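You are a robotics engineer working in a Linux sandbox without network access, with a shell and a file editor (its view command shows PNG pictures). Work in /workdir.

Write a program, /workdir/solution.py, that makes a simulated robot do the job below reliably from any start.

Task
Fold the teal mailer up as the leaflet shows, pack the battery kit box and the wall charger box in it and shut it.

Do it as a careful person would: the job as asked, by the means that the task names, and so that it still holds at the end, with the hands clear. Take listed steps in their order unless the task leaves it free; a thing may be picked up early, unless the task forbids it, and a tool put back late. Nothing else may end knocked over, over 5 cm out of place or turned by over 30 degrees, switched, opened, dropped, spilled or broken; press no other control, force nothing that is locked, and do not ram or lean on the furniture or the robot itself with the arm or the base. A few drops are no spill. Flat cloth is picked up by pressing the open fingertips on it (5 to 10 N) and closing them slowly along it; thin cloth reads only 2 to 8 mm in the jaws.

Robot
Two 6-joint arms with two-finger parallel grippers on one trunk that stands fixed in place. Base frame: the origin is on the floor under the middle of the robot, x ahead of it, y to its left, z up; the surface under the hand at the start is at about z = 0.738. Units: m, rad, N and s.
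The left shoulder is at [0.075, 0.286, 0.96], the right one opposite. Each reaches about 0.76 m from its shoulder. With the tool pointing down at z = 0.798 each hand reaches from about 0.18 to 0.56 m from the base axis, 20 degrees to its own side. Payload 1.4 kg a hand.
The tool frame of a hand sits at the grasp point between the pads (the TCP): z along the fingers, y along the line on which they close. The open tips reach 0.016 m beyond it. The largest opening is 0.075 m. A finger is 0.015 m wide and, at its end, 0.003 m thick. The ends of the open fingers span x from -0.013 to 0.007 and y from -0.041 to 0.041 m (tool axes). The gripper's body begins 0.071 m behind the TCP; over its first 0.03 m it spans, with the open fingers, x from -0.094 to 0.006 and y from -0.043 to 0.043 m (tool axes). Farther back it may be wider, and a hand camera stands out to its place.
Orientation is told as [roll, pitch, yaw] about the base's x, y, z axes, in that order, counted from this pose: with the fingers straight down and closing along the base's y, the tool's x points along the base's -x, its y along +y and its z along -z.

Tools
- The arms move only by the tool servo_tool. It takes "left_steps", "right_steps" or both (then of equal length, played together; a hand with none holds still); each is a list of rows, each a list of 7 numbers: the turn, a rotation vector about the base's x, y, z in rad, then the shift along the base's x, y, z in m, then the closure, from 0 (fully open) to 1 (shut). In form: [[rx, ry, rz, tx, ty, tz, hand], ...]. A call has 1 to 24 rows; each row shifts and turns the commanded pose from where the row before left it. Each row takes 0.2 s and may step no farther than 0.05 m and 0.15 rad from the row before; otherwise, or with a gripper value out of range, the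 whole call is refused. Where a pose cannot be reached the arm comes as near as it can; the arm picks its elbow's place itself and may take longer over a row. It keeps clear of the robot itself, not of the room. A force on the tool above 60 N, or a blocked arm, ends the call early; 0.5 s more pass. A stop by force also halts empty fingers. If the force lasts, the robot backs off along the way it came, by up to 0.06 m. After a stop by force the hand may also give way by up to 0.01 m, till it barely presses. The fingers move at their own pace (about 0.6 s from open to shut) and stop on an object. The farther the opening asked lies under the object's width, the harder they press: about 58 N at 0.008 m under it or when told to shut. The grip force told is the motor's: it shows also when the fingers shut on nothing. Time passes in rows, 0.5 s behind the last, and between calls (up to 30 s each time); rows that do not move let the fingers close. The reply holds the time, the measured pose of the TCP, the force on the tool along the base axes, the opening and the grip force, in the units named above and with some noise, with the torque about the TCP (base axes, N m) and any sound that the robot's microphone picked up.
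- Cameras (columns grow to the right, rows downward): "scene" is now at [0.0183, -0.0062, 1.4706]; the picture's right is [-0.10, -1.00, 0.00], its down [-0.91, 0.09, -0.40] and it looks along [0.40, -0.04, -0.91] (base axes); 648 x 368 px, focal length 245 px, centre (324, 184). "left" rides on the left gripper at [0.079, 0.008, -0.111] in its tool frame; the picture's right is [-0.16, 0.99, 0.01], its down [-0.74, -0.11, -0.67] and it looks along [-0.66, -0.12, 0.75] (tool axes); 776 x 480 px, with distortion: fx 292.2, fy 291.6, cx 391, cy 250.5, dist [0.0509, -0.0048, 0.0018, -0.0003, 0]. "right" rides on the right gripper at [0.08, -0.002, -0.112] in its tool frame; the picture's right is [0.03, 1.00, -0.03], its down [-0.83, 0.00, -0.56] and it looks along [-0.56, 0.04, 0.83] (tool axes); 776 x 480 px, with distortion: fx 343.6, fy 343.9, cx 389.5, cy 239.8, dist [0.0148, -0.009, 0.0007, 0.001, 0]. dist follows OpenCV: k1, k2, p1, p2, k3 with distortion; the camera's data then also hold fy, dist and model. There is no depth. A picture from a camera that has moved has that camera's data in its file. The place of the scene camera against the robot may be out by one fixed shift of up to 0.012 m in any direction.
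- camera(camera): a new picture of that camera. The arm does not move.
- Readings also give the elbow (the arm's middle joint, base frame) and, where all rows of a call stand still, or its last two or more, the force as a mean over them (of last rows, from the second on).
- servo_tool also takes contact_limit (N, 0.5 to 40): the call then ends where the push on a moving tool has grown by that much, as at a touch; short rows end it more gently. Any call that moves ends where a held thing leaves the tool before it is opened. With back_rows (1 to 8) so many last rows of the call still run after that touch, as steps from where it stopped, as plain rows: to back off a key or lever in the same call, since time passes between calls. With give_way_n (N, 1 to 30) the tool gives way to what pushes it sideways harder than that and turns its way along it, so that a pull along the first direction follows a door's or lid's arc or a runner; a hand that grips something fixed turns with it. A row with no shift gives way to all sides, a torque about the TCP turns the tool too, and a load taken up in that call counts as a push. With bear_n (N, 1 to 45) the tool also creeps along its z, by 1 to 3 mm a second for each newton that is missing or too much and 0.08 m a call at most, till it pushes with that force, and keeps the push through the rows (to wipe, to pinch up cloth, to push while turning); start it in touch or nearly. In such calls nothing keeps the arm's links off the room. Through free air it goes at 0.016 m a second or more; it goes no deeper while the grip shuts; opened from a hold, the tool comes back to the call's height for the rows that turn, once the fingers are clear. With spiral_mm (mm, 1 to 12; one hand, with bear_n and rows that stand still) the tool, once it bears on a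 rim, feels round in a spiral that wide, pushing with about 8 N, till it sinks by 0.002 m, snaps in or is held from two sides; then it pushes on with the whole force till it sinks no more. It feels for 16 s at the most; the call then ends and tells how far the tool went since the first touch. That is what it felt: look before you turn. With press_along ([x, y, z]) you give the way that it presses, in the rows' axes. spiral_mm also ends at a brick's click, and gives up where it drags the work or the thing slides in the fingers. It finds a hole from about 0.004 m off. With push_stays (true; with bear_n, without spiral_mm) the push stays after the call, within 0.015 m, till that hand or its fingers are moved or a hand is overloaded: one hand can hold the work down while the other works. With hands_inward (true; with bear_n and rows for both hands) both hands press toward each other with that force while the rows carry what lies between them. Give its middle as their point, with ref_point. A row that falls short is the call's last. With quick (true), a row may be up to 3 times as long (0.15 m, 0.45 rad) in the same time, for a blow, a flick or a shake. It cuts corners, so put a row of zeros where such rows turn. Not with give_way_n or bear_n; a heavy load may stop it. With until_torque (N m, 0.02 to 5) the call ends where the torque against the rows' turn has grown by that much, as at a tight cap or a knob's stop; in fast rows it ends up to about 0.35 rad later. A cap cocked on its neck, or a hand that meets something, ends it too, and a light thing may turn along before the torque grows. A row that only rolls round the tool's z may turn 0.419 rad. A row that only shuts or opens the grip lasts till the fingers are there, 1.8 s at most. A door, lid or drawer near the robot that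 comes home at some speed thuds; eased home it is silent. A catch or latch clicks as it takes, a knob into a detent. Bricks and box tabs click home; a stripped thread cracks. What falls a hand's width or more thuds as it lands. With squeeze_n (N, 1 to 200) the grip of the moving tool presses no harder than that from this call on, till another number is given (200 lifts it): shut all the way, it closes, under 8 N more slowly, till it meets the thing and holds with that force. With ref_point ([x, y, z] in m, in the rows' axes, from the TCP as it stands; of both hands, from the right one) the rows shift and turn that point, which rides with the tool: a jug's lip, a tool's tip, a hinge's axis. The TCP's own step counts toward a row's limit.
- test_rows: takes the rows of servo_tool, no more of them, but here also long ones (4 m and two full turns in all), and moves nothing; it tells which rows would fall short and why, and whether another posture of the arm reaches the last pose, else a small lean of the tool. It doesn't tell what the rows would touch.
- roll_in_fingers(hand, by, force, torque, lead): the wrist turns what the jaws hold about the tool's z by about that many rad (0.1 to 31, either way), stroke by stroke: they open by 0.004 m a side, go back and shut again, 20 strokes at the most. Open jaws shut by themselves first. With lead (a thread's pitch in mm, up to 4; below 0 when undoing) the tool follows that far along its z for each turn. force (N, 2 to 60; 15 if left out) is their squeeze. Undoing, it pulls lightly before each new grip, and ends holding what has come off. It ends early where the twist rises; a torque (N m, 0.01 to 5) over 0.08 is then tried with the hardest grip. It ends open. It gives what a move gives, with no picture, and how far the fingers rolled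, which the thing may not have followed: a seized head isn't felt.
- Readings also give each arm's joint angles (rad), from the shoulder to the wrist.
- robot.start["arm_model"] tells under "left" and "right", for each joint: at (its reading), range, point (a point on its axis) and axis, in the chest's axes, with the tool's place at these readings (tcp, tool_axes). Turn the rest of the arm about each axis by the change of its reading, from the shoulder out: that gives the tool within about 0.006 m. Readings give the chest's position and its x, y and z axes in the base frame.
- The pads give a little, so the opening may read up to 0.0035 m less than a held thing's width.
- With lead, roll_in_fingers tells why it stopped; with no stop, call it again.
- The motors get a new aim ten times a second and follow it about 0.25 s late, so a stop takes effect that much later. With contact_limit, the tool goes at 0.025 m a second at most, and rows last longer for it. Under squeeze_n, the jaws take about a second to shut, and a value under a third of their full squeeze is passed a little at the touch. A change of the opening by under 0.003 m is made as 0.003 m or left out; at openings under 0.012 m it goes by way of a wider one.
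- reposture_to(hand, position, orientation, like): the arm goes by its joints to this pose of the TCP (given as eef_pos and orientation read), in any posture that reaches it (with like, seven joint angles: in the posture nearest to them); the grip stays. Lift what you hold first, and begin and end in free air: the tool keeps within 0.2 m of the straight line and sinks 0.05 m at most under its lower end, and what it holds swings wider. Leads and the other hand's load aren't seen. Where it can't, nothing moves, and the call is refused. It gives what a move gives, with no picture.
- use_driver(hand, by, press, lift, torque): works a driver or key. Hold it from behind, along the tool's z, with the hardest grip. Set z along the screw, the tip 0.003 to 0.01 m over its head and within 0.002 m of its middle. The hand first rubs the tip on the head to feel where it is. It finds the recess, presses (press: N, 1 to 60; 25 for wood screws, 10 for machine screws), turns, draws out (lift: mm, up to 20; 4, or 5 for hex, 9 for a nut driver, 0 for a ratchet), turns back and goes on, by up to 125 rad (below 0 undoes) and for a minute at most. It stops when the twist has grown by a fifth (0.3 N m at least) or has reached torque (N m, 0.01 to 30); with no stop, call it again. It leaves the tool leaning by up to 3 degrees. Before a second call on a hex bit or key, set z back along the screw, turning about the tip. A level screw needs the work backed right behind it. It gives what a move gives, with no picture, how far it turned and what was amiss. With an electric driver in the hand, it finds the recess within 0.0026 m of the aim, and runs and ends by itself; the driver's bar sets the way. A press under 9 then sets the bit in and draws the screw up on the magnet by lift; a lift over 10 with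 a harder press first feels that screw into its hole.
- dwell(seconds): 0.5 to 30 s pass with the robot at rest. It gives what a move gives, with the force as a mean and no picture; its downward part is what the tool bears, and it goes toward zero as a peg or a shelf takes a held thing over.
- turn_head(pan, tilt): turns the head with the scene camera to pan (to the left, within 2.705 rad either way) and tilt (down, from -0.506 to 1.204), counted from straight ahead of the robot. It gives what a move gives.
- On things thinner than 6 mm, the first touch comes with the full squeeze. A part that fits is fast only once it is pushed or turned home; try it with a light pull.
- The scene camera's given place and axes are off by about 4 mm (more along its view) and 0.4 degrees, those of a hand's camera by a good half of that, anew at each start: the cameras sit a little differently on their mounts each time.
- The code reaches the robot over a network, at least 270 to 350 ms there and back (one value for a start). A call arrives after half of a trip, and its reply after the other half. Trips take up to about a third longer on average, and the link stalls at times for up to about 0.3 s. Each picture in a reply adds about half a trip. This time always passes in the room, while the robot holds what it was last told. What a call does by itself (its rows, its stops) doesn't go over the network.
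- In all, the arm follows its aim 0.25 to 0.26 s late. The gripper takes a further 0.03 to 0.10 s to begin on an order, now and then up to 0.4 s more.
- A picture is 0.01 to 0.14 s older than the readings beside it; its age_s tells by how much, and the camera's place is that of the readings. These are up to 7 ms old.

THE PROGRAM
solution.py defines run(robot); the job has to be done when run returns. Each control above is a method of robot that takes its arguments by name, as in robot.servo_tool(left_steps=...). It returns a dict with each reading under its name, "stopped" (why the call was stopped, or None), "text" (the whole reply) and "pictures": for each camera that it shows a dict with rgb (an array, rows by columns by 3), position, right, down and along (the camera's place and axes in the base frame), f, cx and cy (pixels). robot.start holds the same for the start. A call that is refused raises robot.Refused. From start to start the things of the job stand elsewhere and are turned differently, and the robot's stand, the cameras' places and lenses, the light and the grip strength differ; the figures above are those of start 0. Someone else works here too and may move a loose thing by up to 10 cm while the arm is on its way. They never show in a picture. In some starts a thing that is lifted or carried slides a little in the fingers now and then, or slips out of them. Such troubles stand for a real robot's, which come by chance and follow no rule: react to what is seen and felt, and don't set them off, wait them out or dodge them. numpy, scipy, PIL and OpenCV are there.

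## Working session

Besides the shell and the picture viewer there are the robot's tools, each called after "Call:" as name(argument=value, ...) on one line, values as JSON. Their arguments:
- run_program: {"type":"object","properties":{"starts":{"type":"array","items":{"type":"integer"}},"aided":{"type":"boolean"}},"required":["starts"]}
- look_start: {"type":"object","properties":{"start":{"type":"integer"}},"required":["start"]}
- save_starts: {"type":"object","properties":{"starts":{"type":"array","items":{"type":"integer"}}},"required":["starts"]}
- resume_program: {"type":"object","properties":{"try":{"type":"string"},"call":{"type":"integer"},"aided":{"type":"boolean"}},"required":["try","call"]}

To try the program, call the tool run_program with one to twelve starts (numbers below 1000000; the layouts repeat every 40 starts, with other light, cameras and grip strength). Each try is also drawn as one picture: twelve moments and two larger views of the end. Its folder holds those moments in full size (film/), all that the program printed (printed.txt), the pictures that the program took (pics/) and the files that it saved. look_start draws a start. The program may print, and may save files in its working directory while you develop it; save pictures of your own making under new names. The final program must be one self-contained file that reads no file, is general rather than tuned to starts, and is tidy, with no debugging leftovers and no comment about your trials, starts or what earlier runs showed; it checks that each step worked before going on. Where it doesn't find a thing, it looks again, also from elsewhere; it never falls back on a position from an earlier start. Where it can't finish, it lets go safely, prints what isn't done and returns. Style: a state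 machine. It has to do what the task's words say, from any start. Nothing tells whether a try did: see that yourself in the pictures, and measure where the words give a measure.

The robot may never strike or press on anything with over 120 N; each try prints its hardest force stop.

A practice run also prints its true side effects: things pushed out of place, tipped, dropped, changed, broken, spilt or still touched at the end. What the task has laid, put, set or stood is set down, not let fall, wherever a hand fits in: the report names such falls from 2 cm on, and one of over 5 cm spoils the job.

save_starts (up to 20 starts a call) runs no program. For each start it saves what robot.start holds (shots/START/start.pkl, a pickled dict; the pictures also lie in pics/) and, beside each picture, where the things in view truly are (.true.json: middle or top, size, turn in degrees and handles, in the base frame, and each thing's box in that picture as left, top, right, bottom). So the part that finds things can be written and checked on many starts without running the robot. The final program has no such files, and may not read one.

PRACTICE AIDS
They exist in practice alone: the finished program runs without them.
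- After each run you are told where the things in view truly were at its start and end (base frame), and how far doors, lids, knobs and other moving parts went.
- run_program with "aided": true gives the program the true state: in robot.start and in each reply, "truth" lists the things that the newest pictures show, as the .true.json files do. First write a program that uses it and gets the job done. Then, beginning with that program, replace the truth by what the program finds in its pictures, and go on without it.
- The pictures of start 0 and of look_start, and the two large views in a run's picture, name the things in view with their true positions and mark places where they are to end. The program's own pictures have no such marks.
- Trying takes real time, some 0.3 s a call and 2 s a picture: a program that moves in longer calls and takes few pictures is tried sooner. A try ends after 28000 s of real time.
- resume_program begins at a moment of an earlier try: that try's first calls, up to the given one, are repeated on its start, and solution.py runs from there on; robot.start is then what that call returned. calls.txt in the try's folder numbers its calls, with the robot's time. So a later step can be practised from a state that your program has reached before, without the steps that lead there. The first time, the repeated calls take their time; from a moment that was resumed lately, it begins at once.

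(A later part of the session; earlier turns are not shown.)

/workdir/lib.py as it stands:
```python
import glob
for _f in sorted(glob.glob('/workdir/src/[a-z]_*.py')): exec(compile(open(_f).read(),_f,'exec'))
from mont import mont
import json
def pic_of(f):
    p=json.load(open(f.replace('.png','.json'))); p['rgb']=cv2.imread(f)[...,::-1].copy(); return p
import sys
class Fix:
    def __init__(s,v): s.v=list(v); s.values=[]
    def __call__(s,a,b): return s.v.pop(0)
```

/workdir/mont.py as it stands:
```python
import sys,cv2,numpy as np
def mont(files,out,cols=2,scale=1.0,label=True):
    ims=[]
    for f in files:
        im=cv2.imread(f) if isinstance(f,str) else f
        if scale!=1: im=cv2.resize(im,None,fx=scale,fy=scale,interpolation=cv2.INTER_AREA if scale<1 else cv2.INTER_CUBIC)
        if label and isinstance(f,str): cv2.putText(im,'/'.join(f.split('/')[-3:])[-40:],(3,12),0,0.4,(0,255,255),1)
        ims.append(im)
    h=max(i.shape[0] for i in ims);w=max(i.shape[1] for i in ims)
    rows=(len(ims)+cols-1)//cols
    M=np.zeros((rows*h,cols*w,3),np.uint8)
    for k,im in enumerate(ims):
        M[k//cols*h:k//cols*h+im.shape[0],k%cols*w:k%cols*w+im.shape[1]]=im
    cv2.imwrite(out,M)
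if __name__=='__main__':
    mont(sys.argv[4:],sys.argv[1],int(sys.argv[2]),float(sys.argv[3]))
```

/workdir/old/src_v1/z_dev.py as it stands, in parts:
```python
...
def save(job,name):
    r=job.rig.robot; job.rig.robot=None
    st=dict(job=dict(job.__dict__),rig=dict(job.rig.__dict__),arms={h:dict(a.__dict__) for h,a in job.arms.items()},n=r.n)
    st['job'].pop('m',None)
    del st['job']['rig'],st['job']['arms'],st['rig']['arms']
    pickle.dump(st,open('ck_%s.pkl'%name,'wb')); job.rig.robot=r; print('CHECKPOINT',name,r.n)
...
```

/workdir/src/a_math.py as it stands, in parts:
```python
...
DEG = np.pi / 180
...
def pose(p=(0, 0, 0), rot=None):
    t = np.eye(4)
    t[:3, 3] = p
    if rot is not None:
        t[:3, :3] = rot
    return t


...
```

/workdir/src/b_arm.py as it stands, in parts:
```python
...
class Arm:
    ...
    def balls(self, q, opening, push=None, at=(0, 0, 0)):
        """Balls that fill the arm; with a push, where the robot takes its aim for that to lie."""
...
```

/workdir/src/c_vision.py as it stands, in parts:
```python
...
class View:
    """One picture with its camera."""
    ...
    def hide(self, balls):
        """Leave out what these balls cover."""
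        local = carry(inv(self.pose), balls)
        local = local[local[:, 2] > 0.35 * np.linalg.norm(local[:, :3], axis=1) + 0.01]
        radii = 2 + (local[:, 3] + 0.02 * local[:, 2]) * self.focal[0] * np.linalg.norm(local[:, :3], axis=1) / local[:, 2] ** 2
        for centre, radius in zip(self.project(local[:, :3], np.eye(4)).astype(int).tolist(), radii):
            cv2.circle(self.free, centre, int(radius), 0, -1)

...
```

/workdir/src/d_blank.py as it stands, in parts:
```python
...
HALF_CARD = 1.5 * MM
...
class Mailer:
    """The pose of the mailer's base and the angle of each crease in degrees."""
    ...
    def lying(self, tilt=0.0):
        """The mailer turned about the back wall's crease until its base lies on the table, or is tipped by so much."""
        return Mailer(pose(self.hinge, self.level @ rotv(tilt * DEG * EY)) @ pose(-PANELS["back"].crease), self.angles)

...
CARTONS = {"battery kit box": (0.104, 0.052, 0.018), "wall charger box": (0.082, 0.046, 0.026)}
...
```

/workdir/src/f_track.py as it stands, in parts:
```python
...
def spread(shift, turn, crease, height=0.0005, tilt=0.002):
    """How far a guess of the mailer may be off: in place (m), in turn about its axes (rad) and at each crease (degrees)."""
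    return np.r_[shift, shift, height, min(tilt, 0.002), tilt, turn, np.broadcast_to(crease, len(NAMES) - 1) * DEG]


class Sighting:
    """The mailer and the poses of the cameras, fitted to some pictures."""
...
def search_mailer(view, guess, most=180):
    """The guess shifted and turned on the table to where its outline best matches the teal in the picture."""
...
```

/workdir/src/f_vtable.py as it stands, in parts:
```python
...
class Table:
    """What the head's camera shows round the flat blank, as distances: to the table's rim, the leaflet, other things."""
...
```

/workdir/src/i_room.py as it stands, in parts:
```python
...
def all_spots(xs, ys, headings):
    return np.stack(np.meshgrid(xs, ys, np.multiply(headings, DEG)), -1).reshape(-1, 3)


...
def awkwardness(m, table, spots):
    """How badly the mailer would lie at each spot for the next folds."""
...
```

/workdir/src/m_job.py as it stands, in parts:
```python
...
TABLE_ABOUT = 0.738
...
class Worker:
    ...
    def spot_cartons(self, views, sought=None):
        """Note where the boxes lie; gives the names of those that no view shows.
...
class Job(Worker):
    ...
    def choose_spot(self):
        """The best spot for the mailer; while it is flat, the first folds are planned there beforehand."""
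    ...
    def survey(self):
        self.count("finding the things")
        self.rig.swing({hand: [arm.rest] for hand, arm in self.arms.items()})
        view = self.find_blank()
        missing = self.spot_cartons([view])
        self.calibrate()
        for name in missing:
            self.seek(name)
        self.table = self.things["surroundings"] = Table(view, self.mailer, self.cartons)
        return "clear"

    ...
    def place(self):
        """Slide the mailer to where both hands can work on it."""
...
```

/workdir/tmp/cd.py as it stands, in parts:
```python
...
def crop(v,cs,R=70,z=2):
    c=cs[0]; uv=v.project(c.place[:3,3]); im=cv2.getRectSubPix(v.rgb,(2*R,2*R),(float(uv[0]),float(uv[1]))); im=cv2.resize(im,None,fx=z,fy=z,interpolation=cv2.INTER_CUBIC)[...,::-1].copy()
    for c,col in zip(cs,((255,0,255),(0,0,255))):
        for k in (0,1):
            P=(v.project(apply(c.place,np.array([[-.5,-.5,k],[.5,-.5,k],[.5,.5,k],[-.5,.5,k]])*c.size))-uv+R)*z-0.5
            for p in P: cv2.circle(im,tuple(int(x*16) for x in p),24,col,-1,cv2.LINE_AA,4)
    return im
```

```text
truly, at the start (base frame, m): teal mailer middle [0.28, 0.157, 0.733], turned -101.0 degrees; battery kit box middle [0.293, -0.167, 0.74], turned 106.0 degrees; teal mailer inside top [0.284, 0.156, 0.735], turned -101.0 degrees; wall charger box middle [0.395, -0.107, 0.745], turned 139.0 degrees; teal mailer left outer wall middle [0.307, 0.298, 0.733], turned to 0.0 degrees (shut 90.0, open 0.0); teal mailer left back ear middle [0.403, 0.271, 0.733], turned to 0.0 degrees (shut 90.0, open 0.0); teal mailer left wall top middle [0.314, 0.335, 0.733], turned to 0.0 degrees (shut 90.0, open 0.0); teal mailer back wall middle [0.379, 0.138, 0.733], turned to -0.0 degrees (shut 90.0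, open 0.0); teal mailer left front ear middle [0.207, 0.309, 0.733], turned to -0.0 degrees (shut 90.0, open 0.0); teal mailer left inner wall middle [0.321, 0.371, 0.733], turned to 0.0 degrees (shut 90.0, open 0.0); teal mailer front wall middle [0.181, 0.176, 0.733], turned to 0.0 degrees (shut 90.0, open 0.0); teal mailer left lid wing middle [0.501, 0.24, 0.733], turned to 0.0 degrees (shut 90.0, open 0.0); teal mailer lid middle [0.477, 0.119, 0.733], turned to -0.0 degrees (shut 90.0, open 0.0); lens ring middle [0.436, -0.417, 0.747], turned -83.0 degrees; lens ring middle [0.431, -0.368, 0.747], turned -83.0 degrees; teal mailer right outer wall middle [0.253, 0.017, 0.733], turned to 0.0 degrees (shut 90.0, open 0.0)
truly, at the end (base frame, m): teal mailer middle [0.325, 0.135, 0.733], turned -126.0 degrees; battery kit box middle [0.335, -0.39, 0.74], turned -91.0 degrees; teal mailer inside top [0.329, 0.133, 0.735], turned -126.0 degrees; wall charger box middle [0.355, -0.511, 0.745], turned 89.0 degrees; yellow cloth middle [0.16, 0.665, 0.75], its own corners [[0.236, 0.701, 0.738], [0.205, 0.627, 0.734], [0.083, 0.622, 0.733], [0.091, 0.763, 0.734]], 29% lying open; lens ring middle [0.436, -0.417, 0.747], turned -83.0 degrees; teal mailer left front ear middle [0.322, 0.302, 0.743], turned to 19.2 degrees (shut 90.0, open 0.0); lens ring middle [0.431, -0.368, 0.747], turned -83.0 degrees; loudspeaker middle [0.487, -0.415, 0.749], turned -83.0 degrees; camera module middle [0.424, -0.308, 0.749], turned -83.0 degrees; sim reader middle [0.48, -0.36, 0.749], turned -83.0 degrees; teal mailer left inner wall middle [0.452, 0.312, 0.733], turned to -0.0 degrees (shut 90.0, open 0.0); camera module middle [0.418, -0.259, 0.749], turned -83.0 degrees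; vibration motor middle [0.474, -0.304, 0.749], turned -83.0 degrees; teal mailer left wall top middle [0.431, 0.282, 0.733], turned to -0.0 degrees (shut 90.0, open 0.0); parts carrier middle [0.489, -0.337, 0.74], turned -83.0 degrees
truly, parts that move: teal mailer left outer wall turns from 90 (shut) to 0 (open) degrees: 0 at the start, 0 to 0.8 on the way, 0 at the end; teal mailer left back ear turns from 90 (shut) to 0 (open) degrees: 0 at the start, 0 to 0 on the way, 0 at the end; teal mailer left wall top turns from 90 (shut) to 0 (open) degrees: 0 at the start, 0 to 0 on the way, -0 at the end; teal mailer back wall turns from 90 (shut) to 0 (open) degrees: -0 at the start, -0 to 5.7 on the way, 0.2 at the end; teal mailer left front ear turns from 90 (shut) to 0 (open) degrees: -0 at the start, -0 to 25 on the way, 19.2 at the end; teal mailer left inner wall turns from 90 (shut) to 0 (open) degrees: 0 at the start, -0.1 to 0 on the way, -0 at the end; teal mailer front wall turns from 90 (shut) to 0 (open) degrees: 0 at the start, -0.4 to 2.2 on the way, -0.4 at the end; teal mailer left lid wing turns from 90 (shut) to 0 (open) degrees: 0 at the start, 0 to 0.1 on the way, 0.1 at the end
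In state clear: the wall charger box has been moved
In state front: the finger has slipped off the card
In state front: the finger has slipped off the card
In state front: there is no room for a motion
In state front: the finger has slipped off the card
In state front: there is no room for a motion
In state front: the finger has slipped off the card
In state front: there is no room for a motion
Not done: left lift front did not work, so the mailer is not folded, packed and shut.

start 219: the program ran to its end; ended at 1641 s after 716 calls; force stops 0; side effects: none; picture: runs/205_start219/film.png
truly, at the start (base frame, m): teal mailer middle [0.287, 0.159, 0.75], turned -110.0 degrees; battery kit box middle [0.52, -0.09, 0.758], turned -6.0 degrees; teal mailer inside top [0.29, 0.158, 0.752], turned -110.0 degrees; wall charger box middle [0.439, -0.169, 0.763], turned 2.0 degrees; lens ring middle [0.363, -0.462, 0.764], turned -115.0 degrees; lens ring middle [0.382, -0.422, 0.764], turned -115.0 degrees; camera module middle [0.405, -0.372, 0.766], turned -115.0 degrees; loudspeaker middle [0.41, -0.488, 0.765], turned -115.0 degrees; sim reader middle [0.432, -0.443, 0.765], turned -115.0 degrees; teal mailer left outer wall middle [0.337, 0.293, 0.75], turned to 0.0 degrees (shut 90.0, open 0.0); teal mailer left back ear middle [0.427, 0.251, 0.75], turned to 0.0 degrees (shut 90.0, open 0.0); camera module middle [0.424, -0.331, 0.766], turned -115.0 degrees; teal mailer left wall top middle [0.35, 0.328, 0.75], turned to 0.0 degrees (shut 90.0, open 0.0); vibration motor middle [0.453, -0.396, 0.766], turned -115.0 degrees; parts carrier middle [0.451, -0.43, 0.757], turned -115.0 degrees; teal mailer back wall middle [0.382, 0.124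, 0.75], turned to 0.0 degrees (shut 90.0, open 0.0)
truly, at the end (base frame, m): lens ring middle [0.363, -0.462, 0.764], turned -115.0 degrees; lens ring middle [0.382, -0.422, 0.764], turned -115.0 degrees; yellow cloth middle [0.33, 0.622, 0.767], its own corners [[0.413, 0.639, 0.755], [0.365, 0.575, 0.751], [0.245, 0.597, 0.75], [0.285, 0.733, 0.752]], 29% lying open; loudspeaker middle [0.41, -0.488, 0.765], turned -115.0 degrees; sim reader middle [0.432, -0.443, 0.765], turned -115.0 degrees; camera module middle [0.405, -0.372, 0.766], turned -115.0 degrees; vibration motor middle [0.453, -0.396, 0.766], turned -115.0 degrees; charging coil middle [0.47, -0.532, 0.763], turned -115.0 degrees; parts carrier middle [0.451, -0.43, 0.757], turned -115.0 degrees; camera module middle [0.424, -0.331, 0.766], turned -115.0 degrees; phone battery pack middle [0.5, -0.469, 0.766], turned -115.0 degrees; earpiece middle [0.473, -0.354, 0.766], turned -115.0 degrees; charging port board middle [0.524, -0.417, 0.765], turned -115.0 degrees; logic board middle [0.543, -0.376, 0.765], turned -115.0 degrees; teal mailer left wall top middle [0.41, 0.181, 0.819], turned to 94.0 degrees (shut 90.0, open 0.0); teal mailer left outer wall middle [0.41, 0.185, 0.785], turned to 89.7 degrees (shut 90.0, open 0.0)
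truly, parts that move: teal mailer left outer wall turns from 90 (shut) to 0 (open) degrees: 0 at the start, -3.8 to 92.1 on the way, 89.7 at the end; teal mailer left back ear turns from 90 (shut) to 0 (open) degrees: 0 at the start, -28.7 to 155.3 on the way, 89.6 at the end; teal mailer left wall top turns from 90 (shut) to 0 (open) degrees: 0 at the start, -0.6 to 94.5 on the way, 94 at the end; teal mailer back wall turns from 90 (shut) to 0 (open) degrees: 0 at the start, 0 to 148.5 on the way, 91.1 at the end; teal mailer left inner wall turns from 90 (shut) to 0 (open) degrees: 0 at the start, 0 to 124.4 on the way, 86.3 at the end; teal mailer left front ear turns from 90 (shut) to 0 (open) degrees: -0 at the start, -24.3 to 157.1 on the way, 89.6 at the end; teal mailer left lid wing turns from 90 (shut) to 0 (open) degrees: 0 at the start, 0 to 107.3 on the way, 88.2 at the end; teal mailer lid turns from 90 (shut) to 0 (open) degrees: 0 at the start, -6.9 to 91 on the way, 90.9 at the end

start 223: the program ran to its end; ended at 2184 s after 1169 calls; force stops 0; side effects: none; picture: runs/205_start223/film.png
truly, at the start (base frame, m): teal mailer middle [0.319, 0.336, 0.746], turned -90.0 degrees; battery kit box middle [0.308, -0.002, 0.754], turned 82.0 degrees; teal mailer inside top [0.323, 0.336, 0.748], turned -90.0 degrees; wall charger box middle [0.637, 0.058, 0.757], turned -151.0 degrees; teal mailer front wall middle [0.219, 0.336, 0.746], turned to 0.0 degrees (shut 90.0, open 0.0); teal mailer left outer wall middle [0.319, 0.479, 0.746], turned to 0.0 degrees (shut 90.0, open 0.0); teal mailer back wall middle [0.421, 0.337, 0.746], turned to -0.0 degrees (shut 90.0, open 0.0); teal mailer left front ear middle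 [0.219, 0.471, 0.746], turned to -0.0 degrees (shut 90.0, open 0.0); teal mailer left wall top middle [0.319, 0.517, 0.746], turned to 0.0 degrees (shut 90.0, open 0.0); teal mailer left back ear middle [0.419, 0.472, 0.746], turned to 0.0 degrees (shut 90.0, open 0.0); teal mailer left inner wall middle [0.319, 0.554, 0.746], turned to 0.0 degrees (shut 90.0, open 0.0); teal mailer right outer wall middle [0.32, 0.193, 0.746], turned to 0.0 degrees (shut 90.0, open 0.0); teal mailer right front ear middle [0.22, 0.201, 0.746], turned to -0.0 degrees (shut 90.0, open 0.0); teal mailer right back ear middle [0.419, 0.202, 0.746], turned to 0.0 degrees (shut 90.0, open 0.0); teal mailer lid middle [0.52, 0.337, 0.746], turned to -0.0 degrees (shut 90.0, open 0.0); camera module middle [0.515, -0.22, 0.763], turned -37.0 degrees
truly, at the end (base frame, m): teal mailer middle [0.319, 0.124, 0.746], turned -71.0 degrees; battery kit box middle [0.419, -0.359, 0.754], turned 0.0 degrees; teal mailer inside top [0.323, 0.125, 0.748], turned -71.0 degrees; wall charger box middle [0.381, -0.458, 0.757], turned 90.0 degrees; teal mailer left inner wall middle [0.25, 0.33, 0.746], turned to 0.0 degrees (shut 90.0, open 0.0); teal mailer left wall top middle [0.262, 0.295, 0.746], turned to 0.0 degrees (shut 90.0, open 0.0); teal mailer left back ear middle [0.371, 0.283, 0.746], turned to 0.0 degrees (shut 90.0, open 0.0); teal mailer left outer wall middle [0.274, 0.259, 0.746], turned to 0.0 degrees (shut 90.0, open 0.0); teal mailer left lid wing middle [0.471, 0.304, 0.746], turned to 0.1 degrees (shut 90.0, open 0.0); yellow cloth middle [0.236, 0.779, 0.763], its own corners [[0.313, 0.814, 0.751], [0.281, 0.741, 0.747], [0.16, 0.735, 0.746], [0.167, 0.876, 0.747]],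 29% lying open; teal mailer left front ear middle [0.182, 0.22, 0.746], turned to 0.0 degrees (shut 90.0, open 0.0); camera module middle [0.515, -0.22, 0.763], turned -37.0 degrees; teal mailer back wall middle [0.415, 0.156, 0.746], turned to -0.0 degrees (shut 90.0, open 0.0); camera module middle [0.553, -0.248, 0.763], turned -37.0 degrees; lens ring middle [0.599, -0.282, 0.76], turned -37.0 degrees
truly, parts that move: teal mailer front wall turns from 90 (shut) to 0 (open) degrees: 0 at the start, 0 to 0.1 on the way, 0 at the end; teal mailer left outer wall turns from 90 (shut) to 0 (open) degrees: 0 at the start, 0 to 2.5 on the way, 0 at the end; teal mailer back wall turns from 90 (shut) to 0 (open) degrees: -0 at the start, -0.1 to 0.1 on the way, -0 at the end; teal mailer left front ear turns from 90 (shut) to 0 (open) degrees: -0 at the start, -0 to 0.1 on the way, 0 at the end; teal mailer left wall top turns from 90 (shut) to 0 (open) degrees: 0 at the start, 0 to 0.1 on the way, 0 at the end; teal mailer left back ear turns from 90 (shut) to 0 (open) degrees: 0 at the start, -0.2 to 2.7 on the way, 0 at the end; teal mailer left inner wall turns from 90 (shut) to 0 (open) degrees: 0 at the start, -0.1 to 0 on the way, 0 at the end; teal mailer right outer wall turns from 90 (shut) to 0 (open) degrees: 0 at the start, 0 to 0.7 on the way, 0.3 at the end
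In state front: there is no room for a motion
In state front: there is no room for a motion
In state front: there is no room for a motion
In state place: stopped in row 2 (left hand): the arm was blocked; the commanded pose is now the measured one
In state front: there is no room for a motion
In state front: there is no room for a motion
In state front: there is no room for a motion
In state front: there is no room for a motion
In state front: there is no room for a motion
In state front: there is no room for a motion
In state front: there is no room for a motion
Not done: right lift front did not work, so the mailer is not folded, packed and shut.
```

```bash
cd /workdir && python3 - <<'E'
import glob
from PIL import Image, ImageDraw
key=lambda f:int(f.split('/')[-1].split('_')[0]); nm=lambda f:f.split('_')[-1][:-4]
ims=[]
for d,n in (('201_start178',6),('205_start218',12),('205_start223',24)):
    fs=sorted(glob.glob('runs/%s/pics/*.png'%d),key=key)
    obs=[c for a,b,c in zip(fs,fs[1:],fs[2:]) if (nm(a),nm(b),nm(c))==('left','right','scene') and key(c)==key(a)+2]
    obs=[f for f,g in zip(obs,obs[1:]+[None]) if not g or key(g)-key(f)>9]
    print(d,[key(f) for f in obs])
    for f in obs[:n]:
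        im=Image.open(f).crop((150,70,430,270)).resize((250,178)); ImageDraw.Draw(im).text((2,2),d[-3:]+' %d'%key(f),fill='red'); ims.append(im)
o=Image.new('RGB',(1500,178*((len(ims)+5)//6)))
for k,i in enumerate(ims): o.paste(i,(250*(k%6),178*(k//6)))
o.save('tmp/a.png')
E
ls -d runs/*_start{18,58,98,138,23,63,103,143} 2>/dev/null | tail -12 | tr '\n' ' '; grep -n "def hold_back_middle" -A5 src/h_folds.py; grep -n "def hold_back(" -A5 src/h_folds.py; grep -n "margin" src/f_vtable.py
```

```text
201_start178 [165, 234, 295, 310, 329, 346, 364, 381, 398, 415, 432, 449, 465, 484, 505, 531, 549, 561, 579, 595, 610, 627, 644, 667, 684, 702, 718, 736, 753, 769, 781, 809, 822, 846, 860, 931, 1042, 1058, 1076, 1094, 1113, 1140]
205_start218 [125, 194, 213, 232, 256, 273, 294, 321, 339, 362, 380, 418, 445, 463, 484, 502, 531, 549, 567]
205_start223 [250, 267, 284, 301, 318, 334, 352, 379, 395, 412, 429, 457, 474, 497, 513, 531, 557, 573, 590, 606, 622, 649, 667, 683, 699, 717, 743, 759, 776, 794, 810, 837, 855, 873, 889, 906, 932, 950, 966, 982, 998, 1025, 1041, 1057, 1073, 1089, 1116, 1132, 1148, 1164, 1181, 1199]
runs/111_start63 runs/116_start58 runs/120_start58 runs/122_start58 runs/129_start58 runs/130_start58 runs/132_start58 runs/133_start58 runs/161_start98 runs/186_start143 runs/193_start143 runs/194_start143 83:def hold_back_middle(m, pick, hand):
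84-    return hold_back(m, pick, hand, (35, 55))
85-
86-
87-def hold_base(m, pick, hand):
88-    return hold_down(m, hand, "base", pick(5, 20), pick(0, 60), (pick(60, 60), pick(25, 20), pick(-20, 25)))
78:def hold_back(m, pick, hand, aside=(60, 40)):
79-    return hold_down(m.tipped(m.angles["back"]), hand, "back", pick(106, 8), pick(*aside),
80-                     (pick(90, 40), pick(-15, 35), pick(5, 25)), force=28)
81-
82-
83-def hold_back_middle(m, pick, hand):
24:        self.margin = 0.012
```

View /workdir/tmp/a.png

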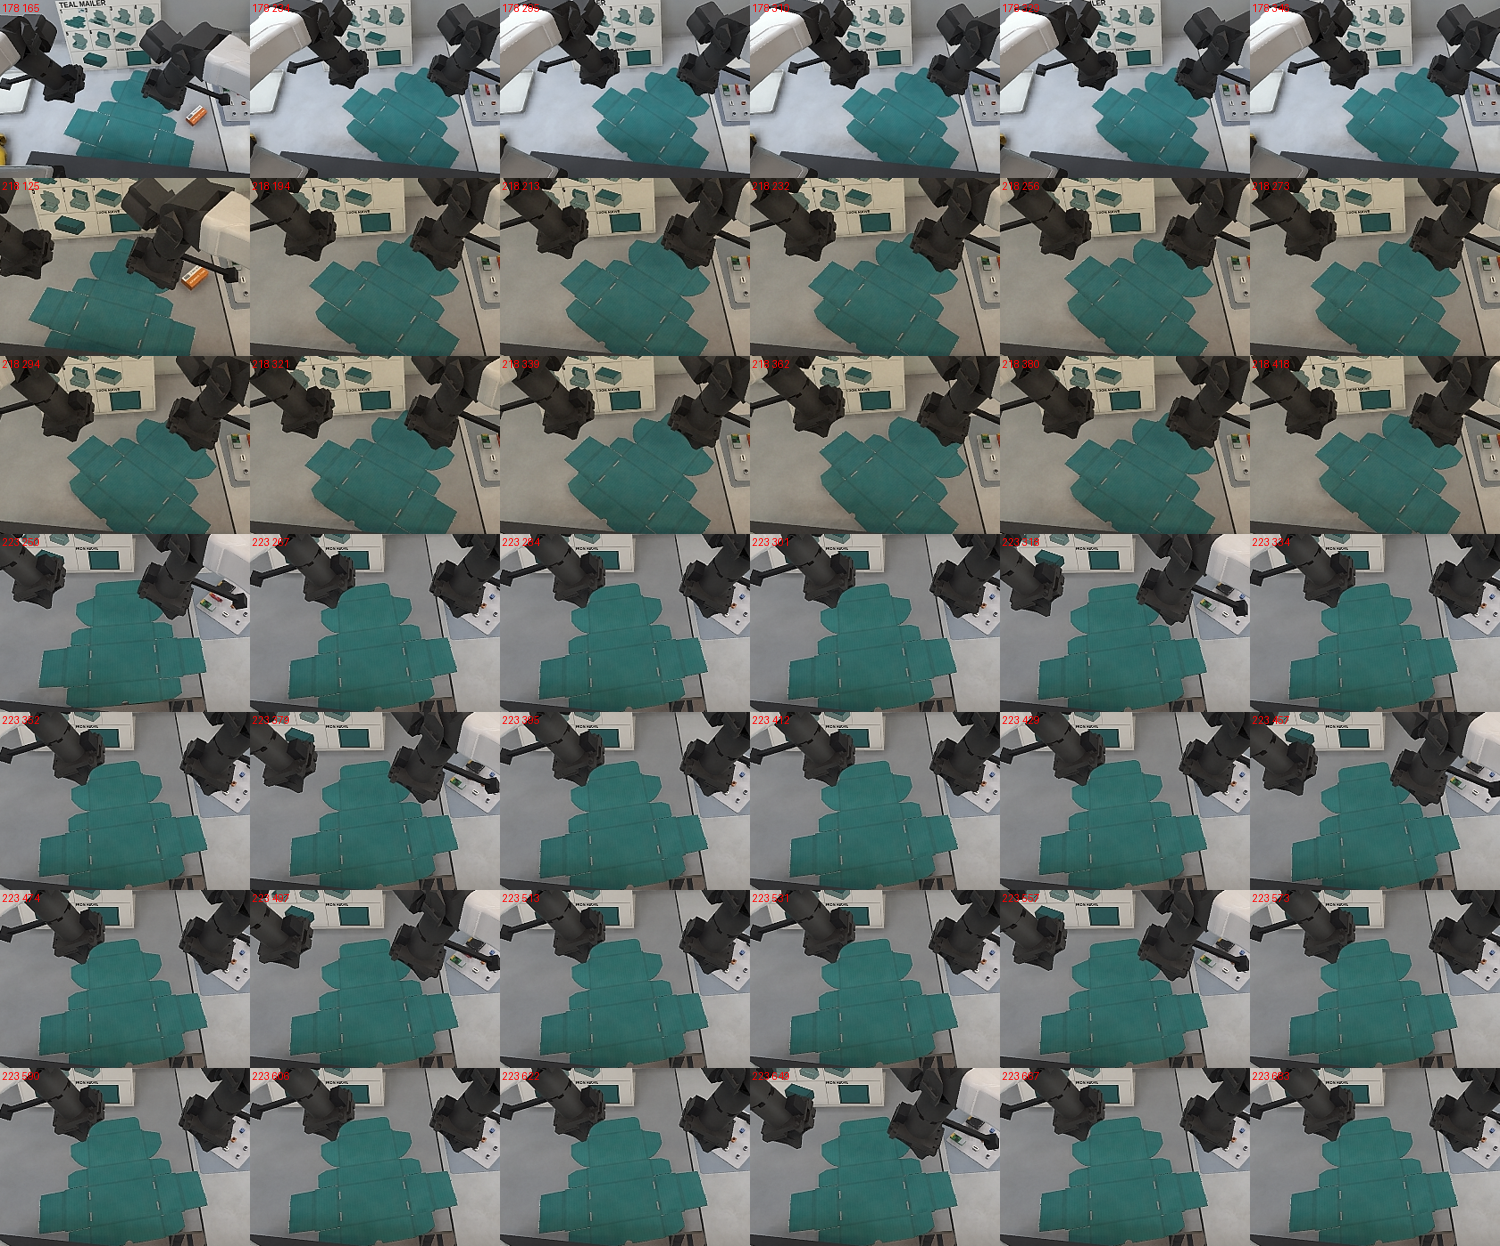

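```bash
cd /workdir && cat > tmp/sp.py <<'E'
from lib import *
def setup(run,base):
    j=ck(base,70)
    view=View('scene',pic_of(sorted(glob.glob('runs/%s/pics/00[1-9]_scene.png'%run))[0]))
    for hand,arm in j.arms.items(): view.hide(arm.balls(arm.rest,75))
    view.cov=np.diag(np.repeat([0.002,0.007],3)**2)
    seen=Sighting([view],search_mailer(view,Mailer(pose([0.4,0.1,TABLE_ABOUT]))),spread(0.01,0.05,0.1,0.01))
    seen=Sighting([view],seen.mailer.lying(),spread(0.005,0.02,0.1,0.01)); view.pose=seen.cameras[0]
    j.mailer=Mailer(seen.mailer.lying().place); j.planner.table=j.mailer.place[2,3]-HALF_CARD
    for n in CARTONS: j.things.pop(n,None)
    j.spot_cartons([view]); j.table=j.things['surroundings']=Table(view,j.mailer,j.cartons)
    return j
if __name__=='__main__':
  run=sys.argv[1]; j=setup(run,'194_start143'); t=time.time()
  s=j.choose_spot(); print(run,'spot',fm(s[:2]),'%.0f'%(s[2]/DEG),'%.0fs'%(time.time()-t))
  sn=j.table.snags[True]; j.table.snags[True]=Counter()
  for k,w in sn.items(): print('  ',fm(k[:2]),'%.0f'%(k[2]/DEG),'snag %.1f cost %.1f'%(w,awkwardness(j.mailer,j.table,np.array([k]))[0]),end=';')
  print()
  for h in range(-40,33,8):
    sp=all_spots(np.arange(0.305,0.45,0.01),np.arange(-0.2,0.3,0.015),[h]); c=awkwardness(j.mailer,j.table,sp); print(h,fm(sp[c.argmin()][:2]),'%.0f'%c.min(),end=' | ')
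  print()
  T=j.table; im=np.dstack([(T.plain>0.001)*255,(T.rim>0)*255,(T.rim>0)*255]).astype(np.uint8); cv2.imwrite('tmp/t_%s.png'%run[-3:],im)
E
(PYTHONPATH=. timeout 100 python3 tmp/sp.py 205_start223 > tmp/o1 2>&1 &  PYTHONPATH=. timeout 50 python3 tmp/sp.py 201_start183 > tmp/o2 2>&1; PYTHONPATH=. timeout 50 python3 tmp/sp.py 205_start218 >> tmp/o2 2>&1; wait); cat tmp/o1 tmp/o2; cat src/f_vtable.py | sed -n 17,75p; grep -hE "lift_(front|ear)|saw|slipped" runs/194_start143/log.txt | head -12 | cut -c1-130
```

```text
Traceback (most recent call last):
  File "/workdir/tmp/sp.py", line 1, in <module>
    from lib import *
  File "/workdir/lib.py", line 2, in <module>
    for _f in sorted(glob.glob('/workdir/src/[a-z]_*.py')): exec(compile(open(_f).read(),_f,'exec'))
                                                            ~~~~^^^^^^^^^^^^^^^^^^^^^^^^^^^^^^^^^^^^
  File "/workdir/src/a_math.py", line 14, in <module>
    import cv2
ModuleNotFoundError: No module named 'cv2'
Traceback (most recent call last):
  File "/workdir/tmp/sp.py", line 1, in <module>
    from lib import *
  File "/workdir/lib.py", line 2, in <module>
    for _f in sorted(glob.glob('/workdir/src/[a-z]_*.py')): exec(compile(open(_f).read(),_f,'exec'))
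                                                            ~~~~^^^^^^^^^^^^^^^^^^^^^^^^^^^^^^^^^^^^
  File "/workdir/src/a_math.py", line 14, in <module>
    import cv2
ModuleNotFoundError: No module named 'cv2'
Traceback (most recent call last):
  File "/workdir/tmp/sp.py", line 1, in <module>
    from lib import *
  File "/workdir/lib.py", line 2, in <module>
    for _f in sorted(glob.glob('/workdir/src/[a-z]_*.py')): exec(compile(open(_f).read(),_f,'exec'))
                                                            ~~~~^^^^^^^^^^^^^^^^^^^^^^^^^^^^^^^^^^^^
  File "/workdir/src/a_math.py", line 14, in <module>
    import cv2
ModuleNotFoundError: No module named 'cv2'
    return cv2.fillConvexPoly(mask, cv2.convexHull(np.round(on_grid(corners)).astype(np.int32)), 1) > 0


class Table:
    """What the head's camera shows round the flat blank, as distances: to the table's rim, the leaflet, other things."""

    def __init__(self, view, mailer, cartons):
        self.margin = 0.012
        self.snags = {flat: Counter() for flat in (True, False)}
        self.z = z = mailer.place[2, 3] - HALF_CARD
        shades = np.log(cv2.GaussianBlur(view.image, (0, 0), 0.6) + 15)
        slope = np.hypot(cv2.Sobel(shades, -1, 1, 0), cv2.Sobel(shades, -1, 0, 1)).max(2) / 8
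        smooth = distance_to(view.from_above(cv2.medianBlur(slope, 3) < 0.02, z) > 0.5) < -0.007
        light, teal = view.from_above(view.light, z), view.from_above(view.teal, z)
        warmth = view.from_above(shades[..., 0] - shades[..., 2], z)
        blank = distance_to(np.any([hull(apply(mailer.frames[name], PANELS[name].corners)) for name in NAMES], 0))
        known = np.min([blank] + [distance_to(hull(view.on_level(view.project(carton.points(FLANKS)), z))) - 0.01
                                  for carton in cartons], 0)
        beside = smooth & (blank > 0) & (blank < 0.07)
        labels = cv2.connectedComponents((smooth & (known > 0)).astype(np.uint8))[1]
        patches = [labels == k for k in np.unique(labels[(distance_to(labels == 0) > 0.018) & (GRID[..., 0] > 0.19)])]
        patches = [patch for patch in patches if patch.sum() > 100 and np.median(light[patch]) > 0.8 * np.median(light[beside])
                   and abs(np.median(warmth[patch]) - np.median(warmth[beside])) < 0.15]
        own = np.vstack([GRID[patch] for patch in patches if (patch & beside).any()]
                        + [thing.place[:2, 3] for thing in (mailer, *cartons)])
        tops = [hull(cv2.boxPoints(cv2.minAreaRect(own.astype(np.float32))))] + [hull(GRID[patch]) for patch in patches]
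        self.rim = -distance_to(np.maximum.accumulate(distance_to(distance_to(np.any(tops, 0)) < 0.035) < -0.02, 0))
        bare = distance_to(np.any(patches + [known < 0.012], 0))
        things = distance_to(distance_to((bare > 0.015) & (self.rim > 0)) < -0.013) - 0.013
        pictured = distance_to((teal > 0.2) & (blank > 0.02) & (blank < 0.25) & (self.rim > 0.3)) < -0.012
        board = (bare > 0.017) & (distance_to(pictured) < 0.13)
        self.leaflet = distance_to(hull(GRID[board]) if board.any() else board)
        self.things = distance_to((things < 0) & (self.leaflet > 0.02))
        self.plain = np.min([distance_to(bare > 0.012), self.rim, self.leaflet], 0)

    def gaps(self, points, tall=0.02):
        """How far points lie from the low things and from the leaflet, which leans back."""
        height = points[..., 2] - self.z
        low = sample(self.things, on_grid(points))
        leaflet = sample(self.leaflet, on_grid(points[..., :2] - 0.35 * height[..., None] * unit(points[..., :2])))
        return np.minimum(*(np.where(height < top, aside, np.maximum(aside, height - top))
                            for aside, top in ((low, tall), (leaflet, 0.28))))

    def gap(self, balls, tall=0.02):
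        return (self.gaps(balls[None], tall)[0] - balls[:, 3]).min()
 472 saw 0.96 @370,100/9.7 tilt13.9 0s
 484 saw 0.94   B=43 1s
```

```bash
cd /workdir && cp tmp/sp.py sp.py; (timeout 100 python3 sp.py 205_start223 > tmp/o1 2>&1 &  timeout 50 python3 sp.py 201_start183 > tmp/o2 2>&1; timeout 50 python3 sp.py 205_start218 >> tmp/o2 2>&1; wait); cat tmp/o1 tmp/o2; for r in 186_start143 193_start143 161_start98; do echo $r; grep -hE "lift_(front|ear)|saw|slipped" runs/$r/log.txt | head -9 | cut -c1-110; done
```

```text
Traceback (most recent call last):
  File "/workdir/sp.py", line 14, in <module>
    run=sys.argv[1]; j=setup(run,'194_start143'); t=time.time()
                       ~~~~~^^^^^^^^^^^^^^^^^^^^
  File "/workdir/sp.py", line 3, in setup
    j=ck(base,70)
  File "/workdir/src/z_dev.py", line 49, in ck
    def ck(run,n=9999): return load([f for f in sorted(glob.glob('/workdir/runs/%s/ck_*.pkl'%(run+'*'*(len(run)==3)))) if int(f[-9:-5])<=n][-1])
                                    ~~~~~~~~~~~~~~~~~~~~~~~~~~~~~~~~~~~~~~~~~~~~~~~~~~~~~~~~~~~~~~~~~~~~~~~~~~~~~~~~~~~~~~~~~~~~~~~~~~~~~~~^^^^
IndexError: list index out of range
Traceback (most recent call last):
  File "/workdir/sp.py", line 14, in <module>
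    run=sys.argv[1]; j=setup(run,'194_start143'); t=time.time()
                       ~~~~~^^^^^^^^^^^^^^^^^^^^
  File "/workdir/sp.py", line 3, in setup
    j=ck(base,70)
  File "/workdir/src/z_dev.py", line 49, in ck
    def ck(run,n=9999): return load([f for f in sorted(glob.glob('/workdir/runs/%s/ck_*.pkl'%(run+'*'*(len(run)==3)))) if int(f[-9:-5])<=n][-1])
                                    ~~~~~~~~~~~~~~~~~~~~~~~~~~~~~~~~~~~~~~~~~~~~~~~~~~~~~~~~~~~~~~~~~~~~~~~~~~~~~~~~~~~~~~~~~~~~~~~~~~~~~~~^^^^
IndexError: list index out of range
Traceback (most recent call last):
  File "/workdir/sp.py", line 14, in <module>
    run=sys.argv[1]; j=setup(run,'194_start143'); t=time.time()
                       ~~~~~^^^^^^^^^^^^^^^^^^^^
  File "/workdir/sp.py", line 3, in setup
    j=ck(base,70)
  File "/workdir/src/z_dev.py", line 49, in ck
    def ck(run,n=9999): return load([f for f in sorted(glob.glob('/workdir/runs/%s/ck_*.pkl'%(run+'*'*(len(run)==3)))) if int(f[-9:-5])<=n][-1])
                                    ~~~~~~~~~~~~~~~~~~~~~~~~~~~~~~~~~~~~~~~~~~~~~~~~~~~~~~~~~~~~~~~~~~~~~~~~~~~~~~~~~~~~~~~~~~~~~~~~~~~~~~~^^^^
IndexError: list index out of range
186_start143
 165 saw 0.90 @313,341/0.7  0s
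 171 saw 0.92   0s
 224 saw 0.97 @368,145/5.8  1s
 241 saw 0.97   0s
 258 saw 0.97   0s
 274 saw 0.97   1s
 291 saw 0.97   0s
327 PLAN lift_front r[76,107,18] l[108,73,67,4,22]  4s
 346 saw 0.97 @350,143/6.3  B=1 0s
193_start143
 473 saw 0.97 @361,100/9.9 tilt14.0 0s
 482 saw 0.96  tilt14.5 0s
 496 saw 0.96 @331,102/10.7 tilt15.6 0s
 505 saw 0.96  tilt16.0 0s
 519 saw 0.95 @300,105/10.5 tilt15.6 1s
161_start98
 105 saw 0.86 @342,87/-32.5  0s
 122 saw 0.86 @343,88/-30.9  0s
158 PLAN lift_front l[49,103,19] r[106,59,91,-10,2]  4s
 177 saw 0.86  tilt9.5 B=10 0s
 195 saw 0.89 @350,83/-32.4  F=43 B=26 1s
 217 saw 0.91 @386,46/-14.7  0s
 235 saw 0.93 @381,43/-16.1 tilt6.2 1s
 252 saw 0.93  tilt4.7 0s
 261 saw 0.92   0s
```

```bash
cd /workdir; sed -i "s/194_start143/200_start164/" sp.py; (timeout 80 python3 sp.py 205_start223 > tmp/o1 2>&1 &  timeout 40 python3 sp.py 201_start183 > tmp/o2 2>&1; timeout 40 python3 sp.py 205_start218 >> tmp/o2 2>&1; wait); cat tmp/o1 tmp/o2 | cut -c1-900; grep -n "def drag" -A18 src/h_folds.py | cut -d- -f2-; grep -n "def hold_corner" -A8 src/h_folds.py | cut -d- -f2-; grep -n "^DECK" src/*.py
```

```text
205_start223 spot 345,85 12 25s
   345,160 4 snag 16.0 cost 6.4;   375,220 -28 snag 0.9 cost 7.0;   345,85 12 snag 0.0 cost 7.6;
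-40 385,220 10 | -32 385,205 7 | -24 385,190 10 | -16 335,220 9 | -8 355,145 11 | 0 345,115 7 | 8 335,160 7 | 16 325,160 8 | 24 345,100 11 | 32 345,190 9 | 
201_start183 spot 355,145 -8 18s
   345,175 8 snag 16.0 cost 6.5;   355,145 -8 snag 0.0 cost 7.4;
-40 375,235 12 | -32 385,220 10 | -24 375,205 9 | -16 355,175 8 | -8 355,145 7 | 0 345,130 7 | 8 345,175 6 | 16 345,175 8 | 24 335,190 9 | 32 345,190 10 | 
205_start218 spot 335,115 -28 9s
   335,115 -28 snag 0.0 cost 17.7;
-40 355,115 35 | -32 335,115 21 | -24 325,100 20 | -16 345,55 34 | -8 335,25 53 | 0 325,-5 79 | 8 315,55 101 | 16 315,40 70 | 24 315,40 99 | 32 325,40 128 | 
125:def drag(hold, way, pick, hand):
    """Slide the mailer through a list of its poses."""
    *down, held = hold(way[0], pick, hand)
    held.force = np.multiply(held.force, not held.clasp)
    moves = [now.place @ inv(way[0].place) for now in way]
    spots = [apply(move, held.pose[:3, 3]) for move in moves]
    pulls = [held.force - 0.6 * held.force[2] * unit(b - a) for a, b in zip(spots, spots[1:])]

    def moved(stop, move, **changes):
        return replace(stop, pose=move @ stop.pose, mailer=Mailer(move @ stop.mailer.place, stop.mailer.angles), pause=0, **changes)

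    return [*down, held, *(moved(held, move, force=pull) for move, pull in zip(moves[1:], pulls)),
            *(moved(stop, moves[-1]) for stop in (held, *down[::-1]))]


def lift_edge(bend, panel, edge, hinge, heading, finger, resistance, hard, goal, pick, hand):
    """Press one pad against the edge of a lying panel and lift it by friction, so that its crease keeps an angle.

    Only the very end of the pad gets hold, and only if it stands nearly upright and its lower corner leads."""
99:def hold_corner(diagonal, m, pick, hand):
    """Set the fingertips on the table in the corner between an ear and a side wall; two opposite corners cage the blank."""
    heading, tilt = pick(30, 110), pick(5, 22)

    def stop(room, height=0.0, **changes):
        point = m.point("base", diagonal * SIDE[hand] * (67 + room), SIDE[hand] * (166 + room), height - 1.5 + 0.1 * abs(tilt))
        return Stop(tips_at(m, hand, point, heading, tilt, 0), mailer=m, touch=(*side_parts(hand), "table"), speed=0.05, **changes)

    return [stop(15, 40), stop(15, 12, exact=True), stop(15, force=-2 * EZ), stop(5, force=-2.5 * EZ)]
src/b_arm.py:35:DECK = np.array([[-0.2, -0.45, 0.795], [0.15, 0.45, 0.855]])
```

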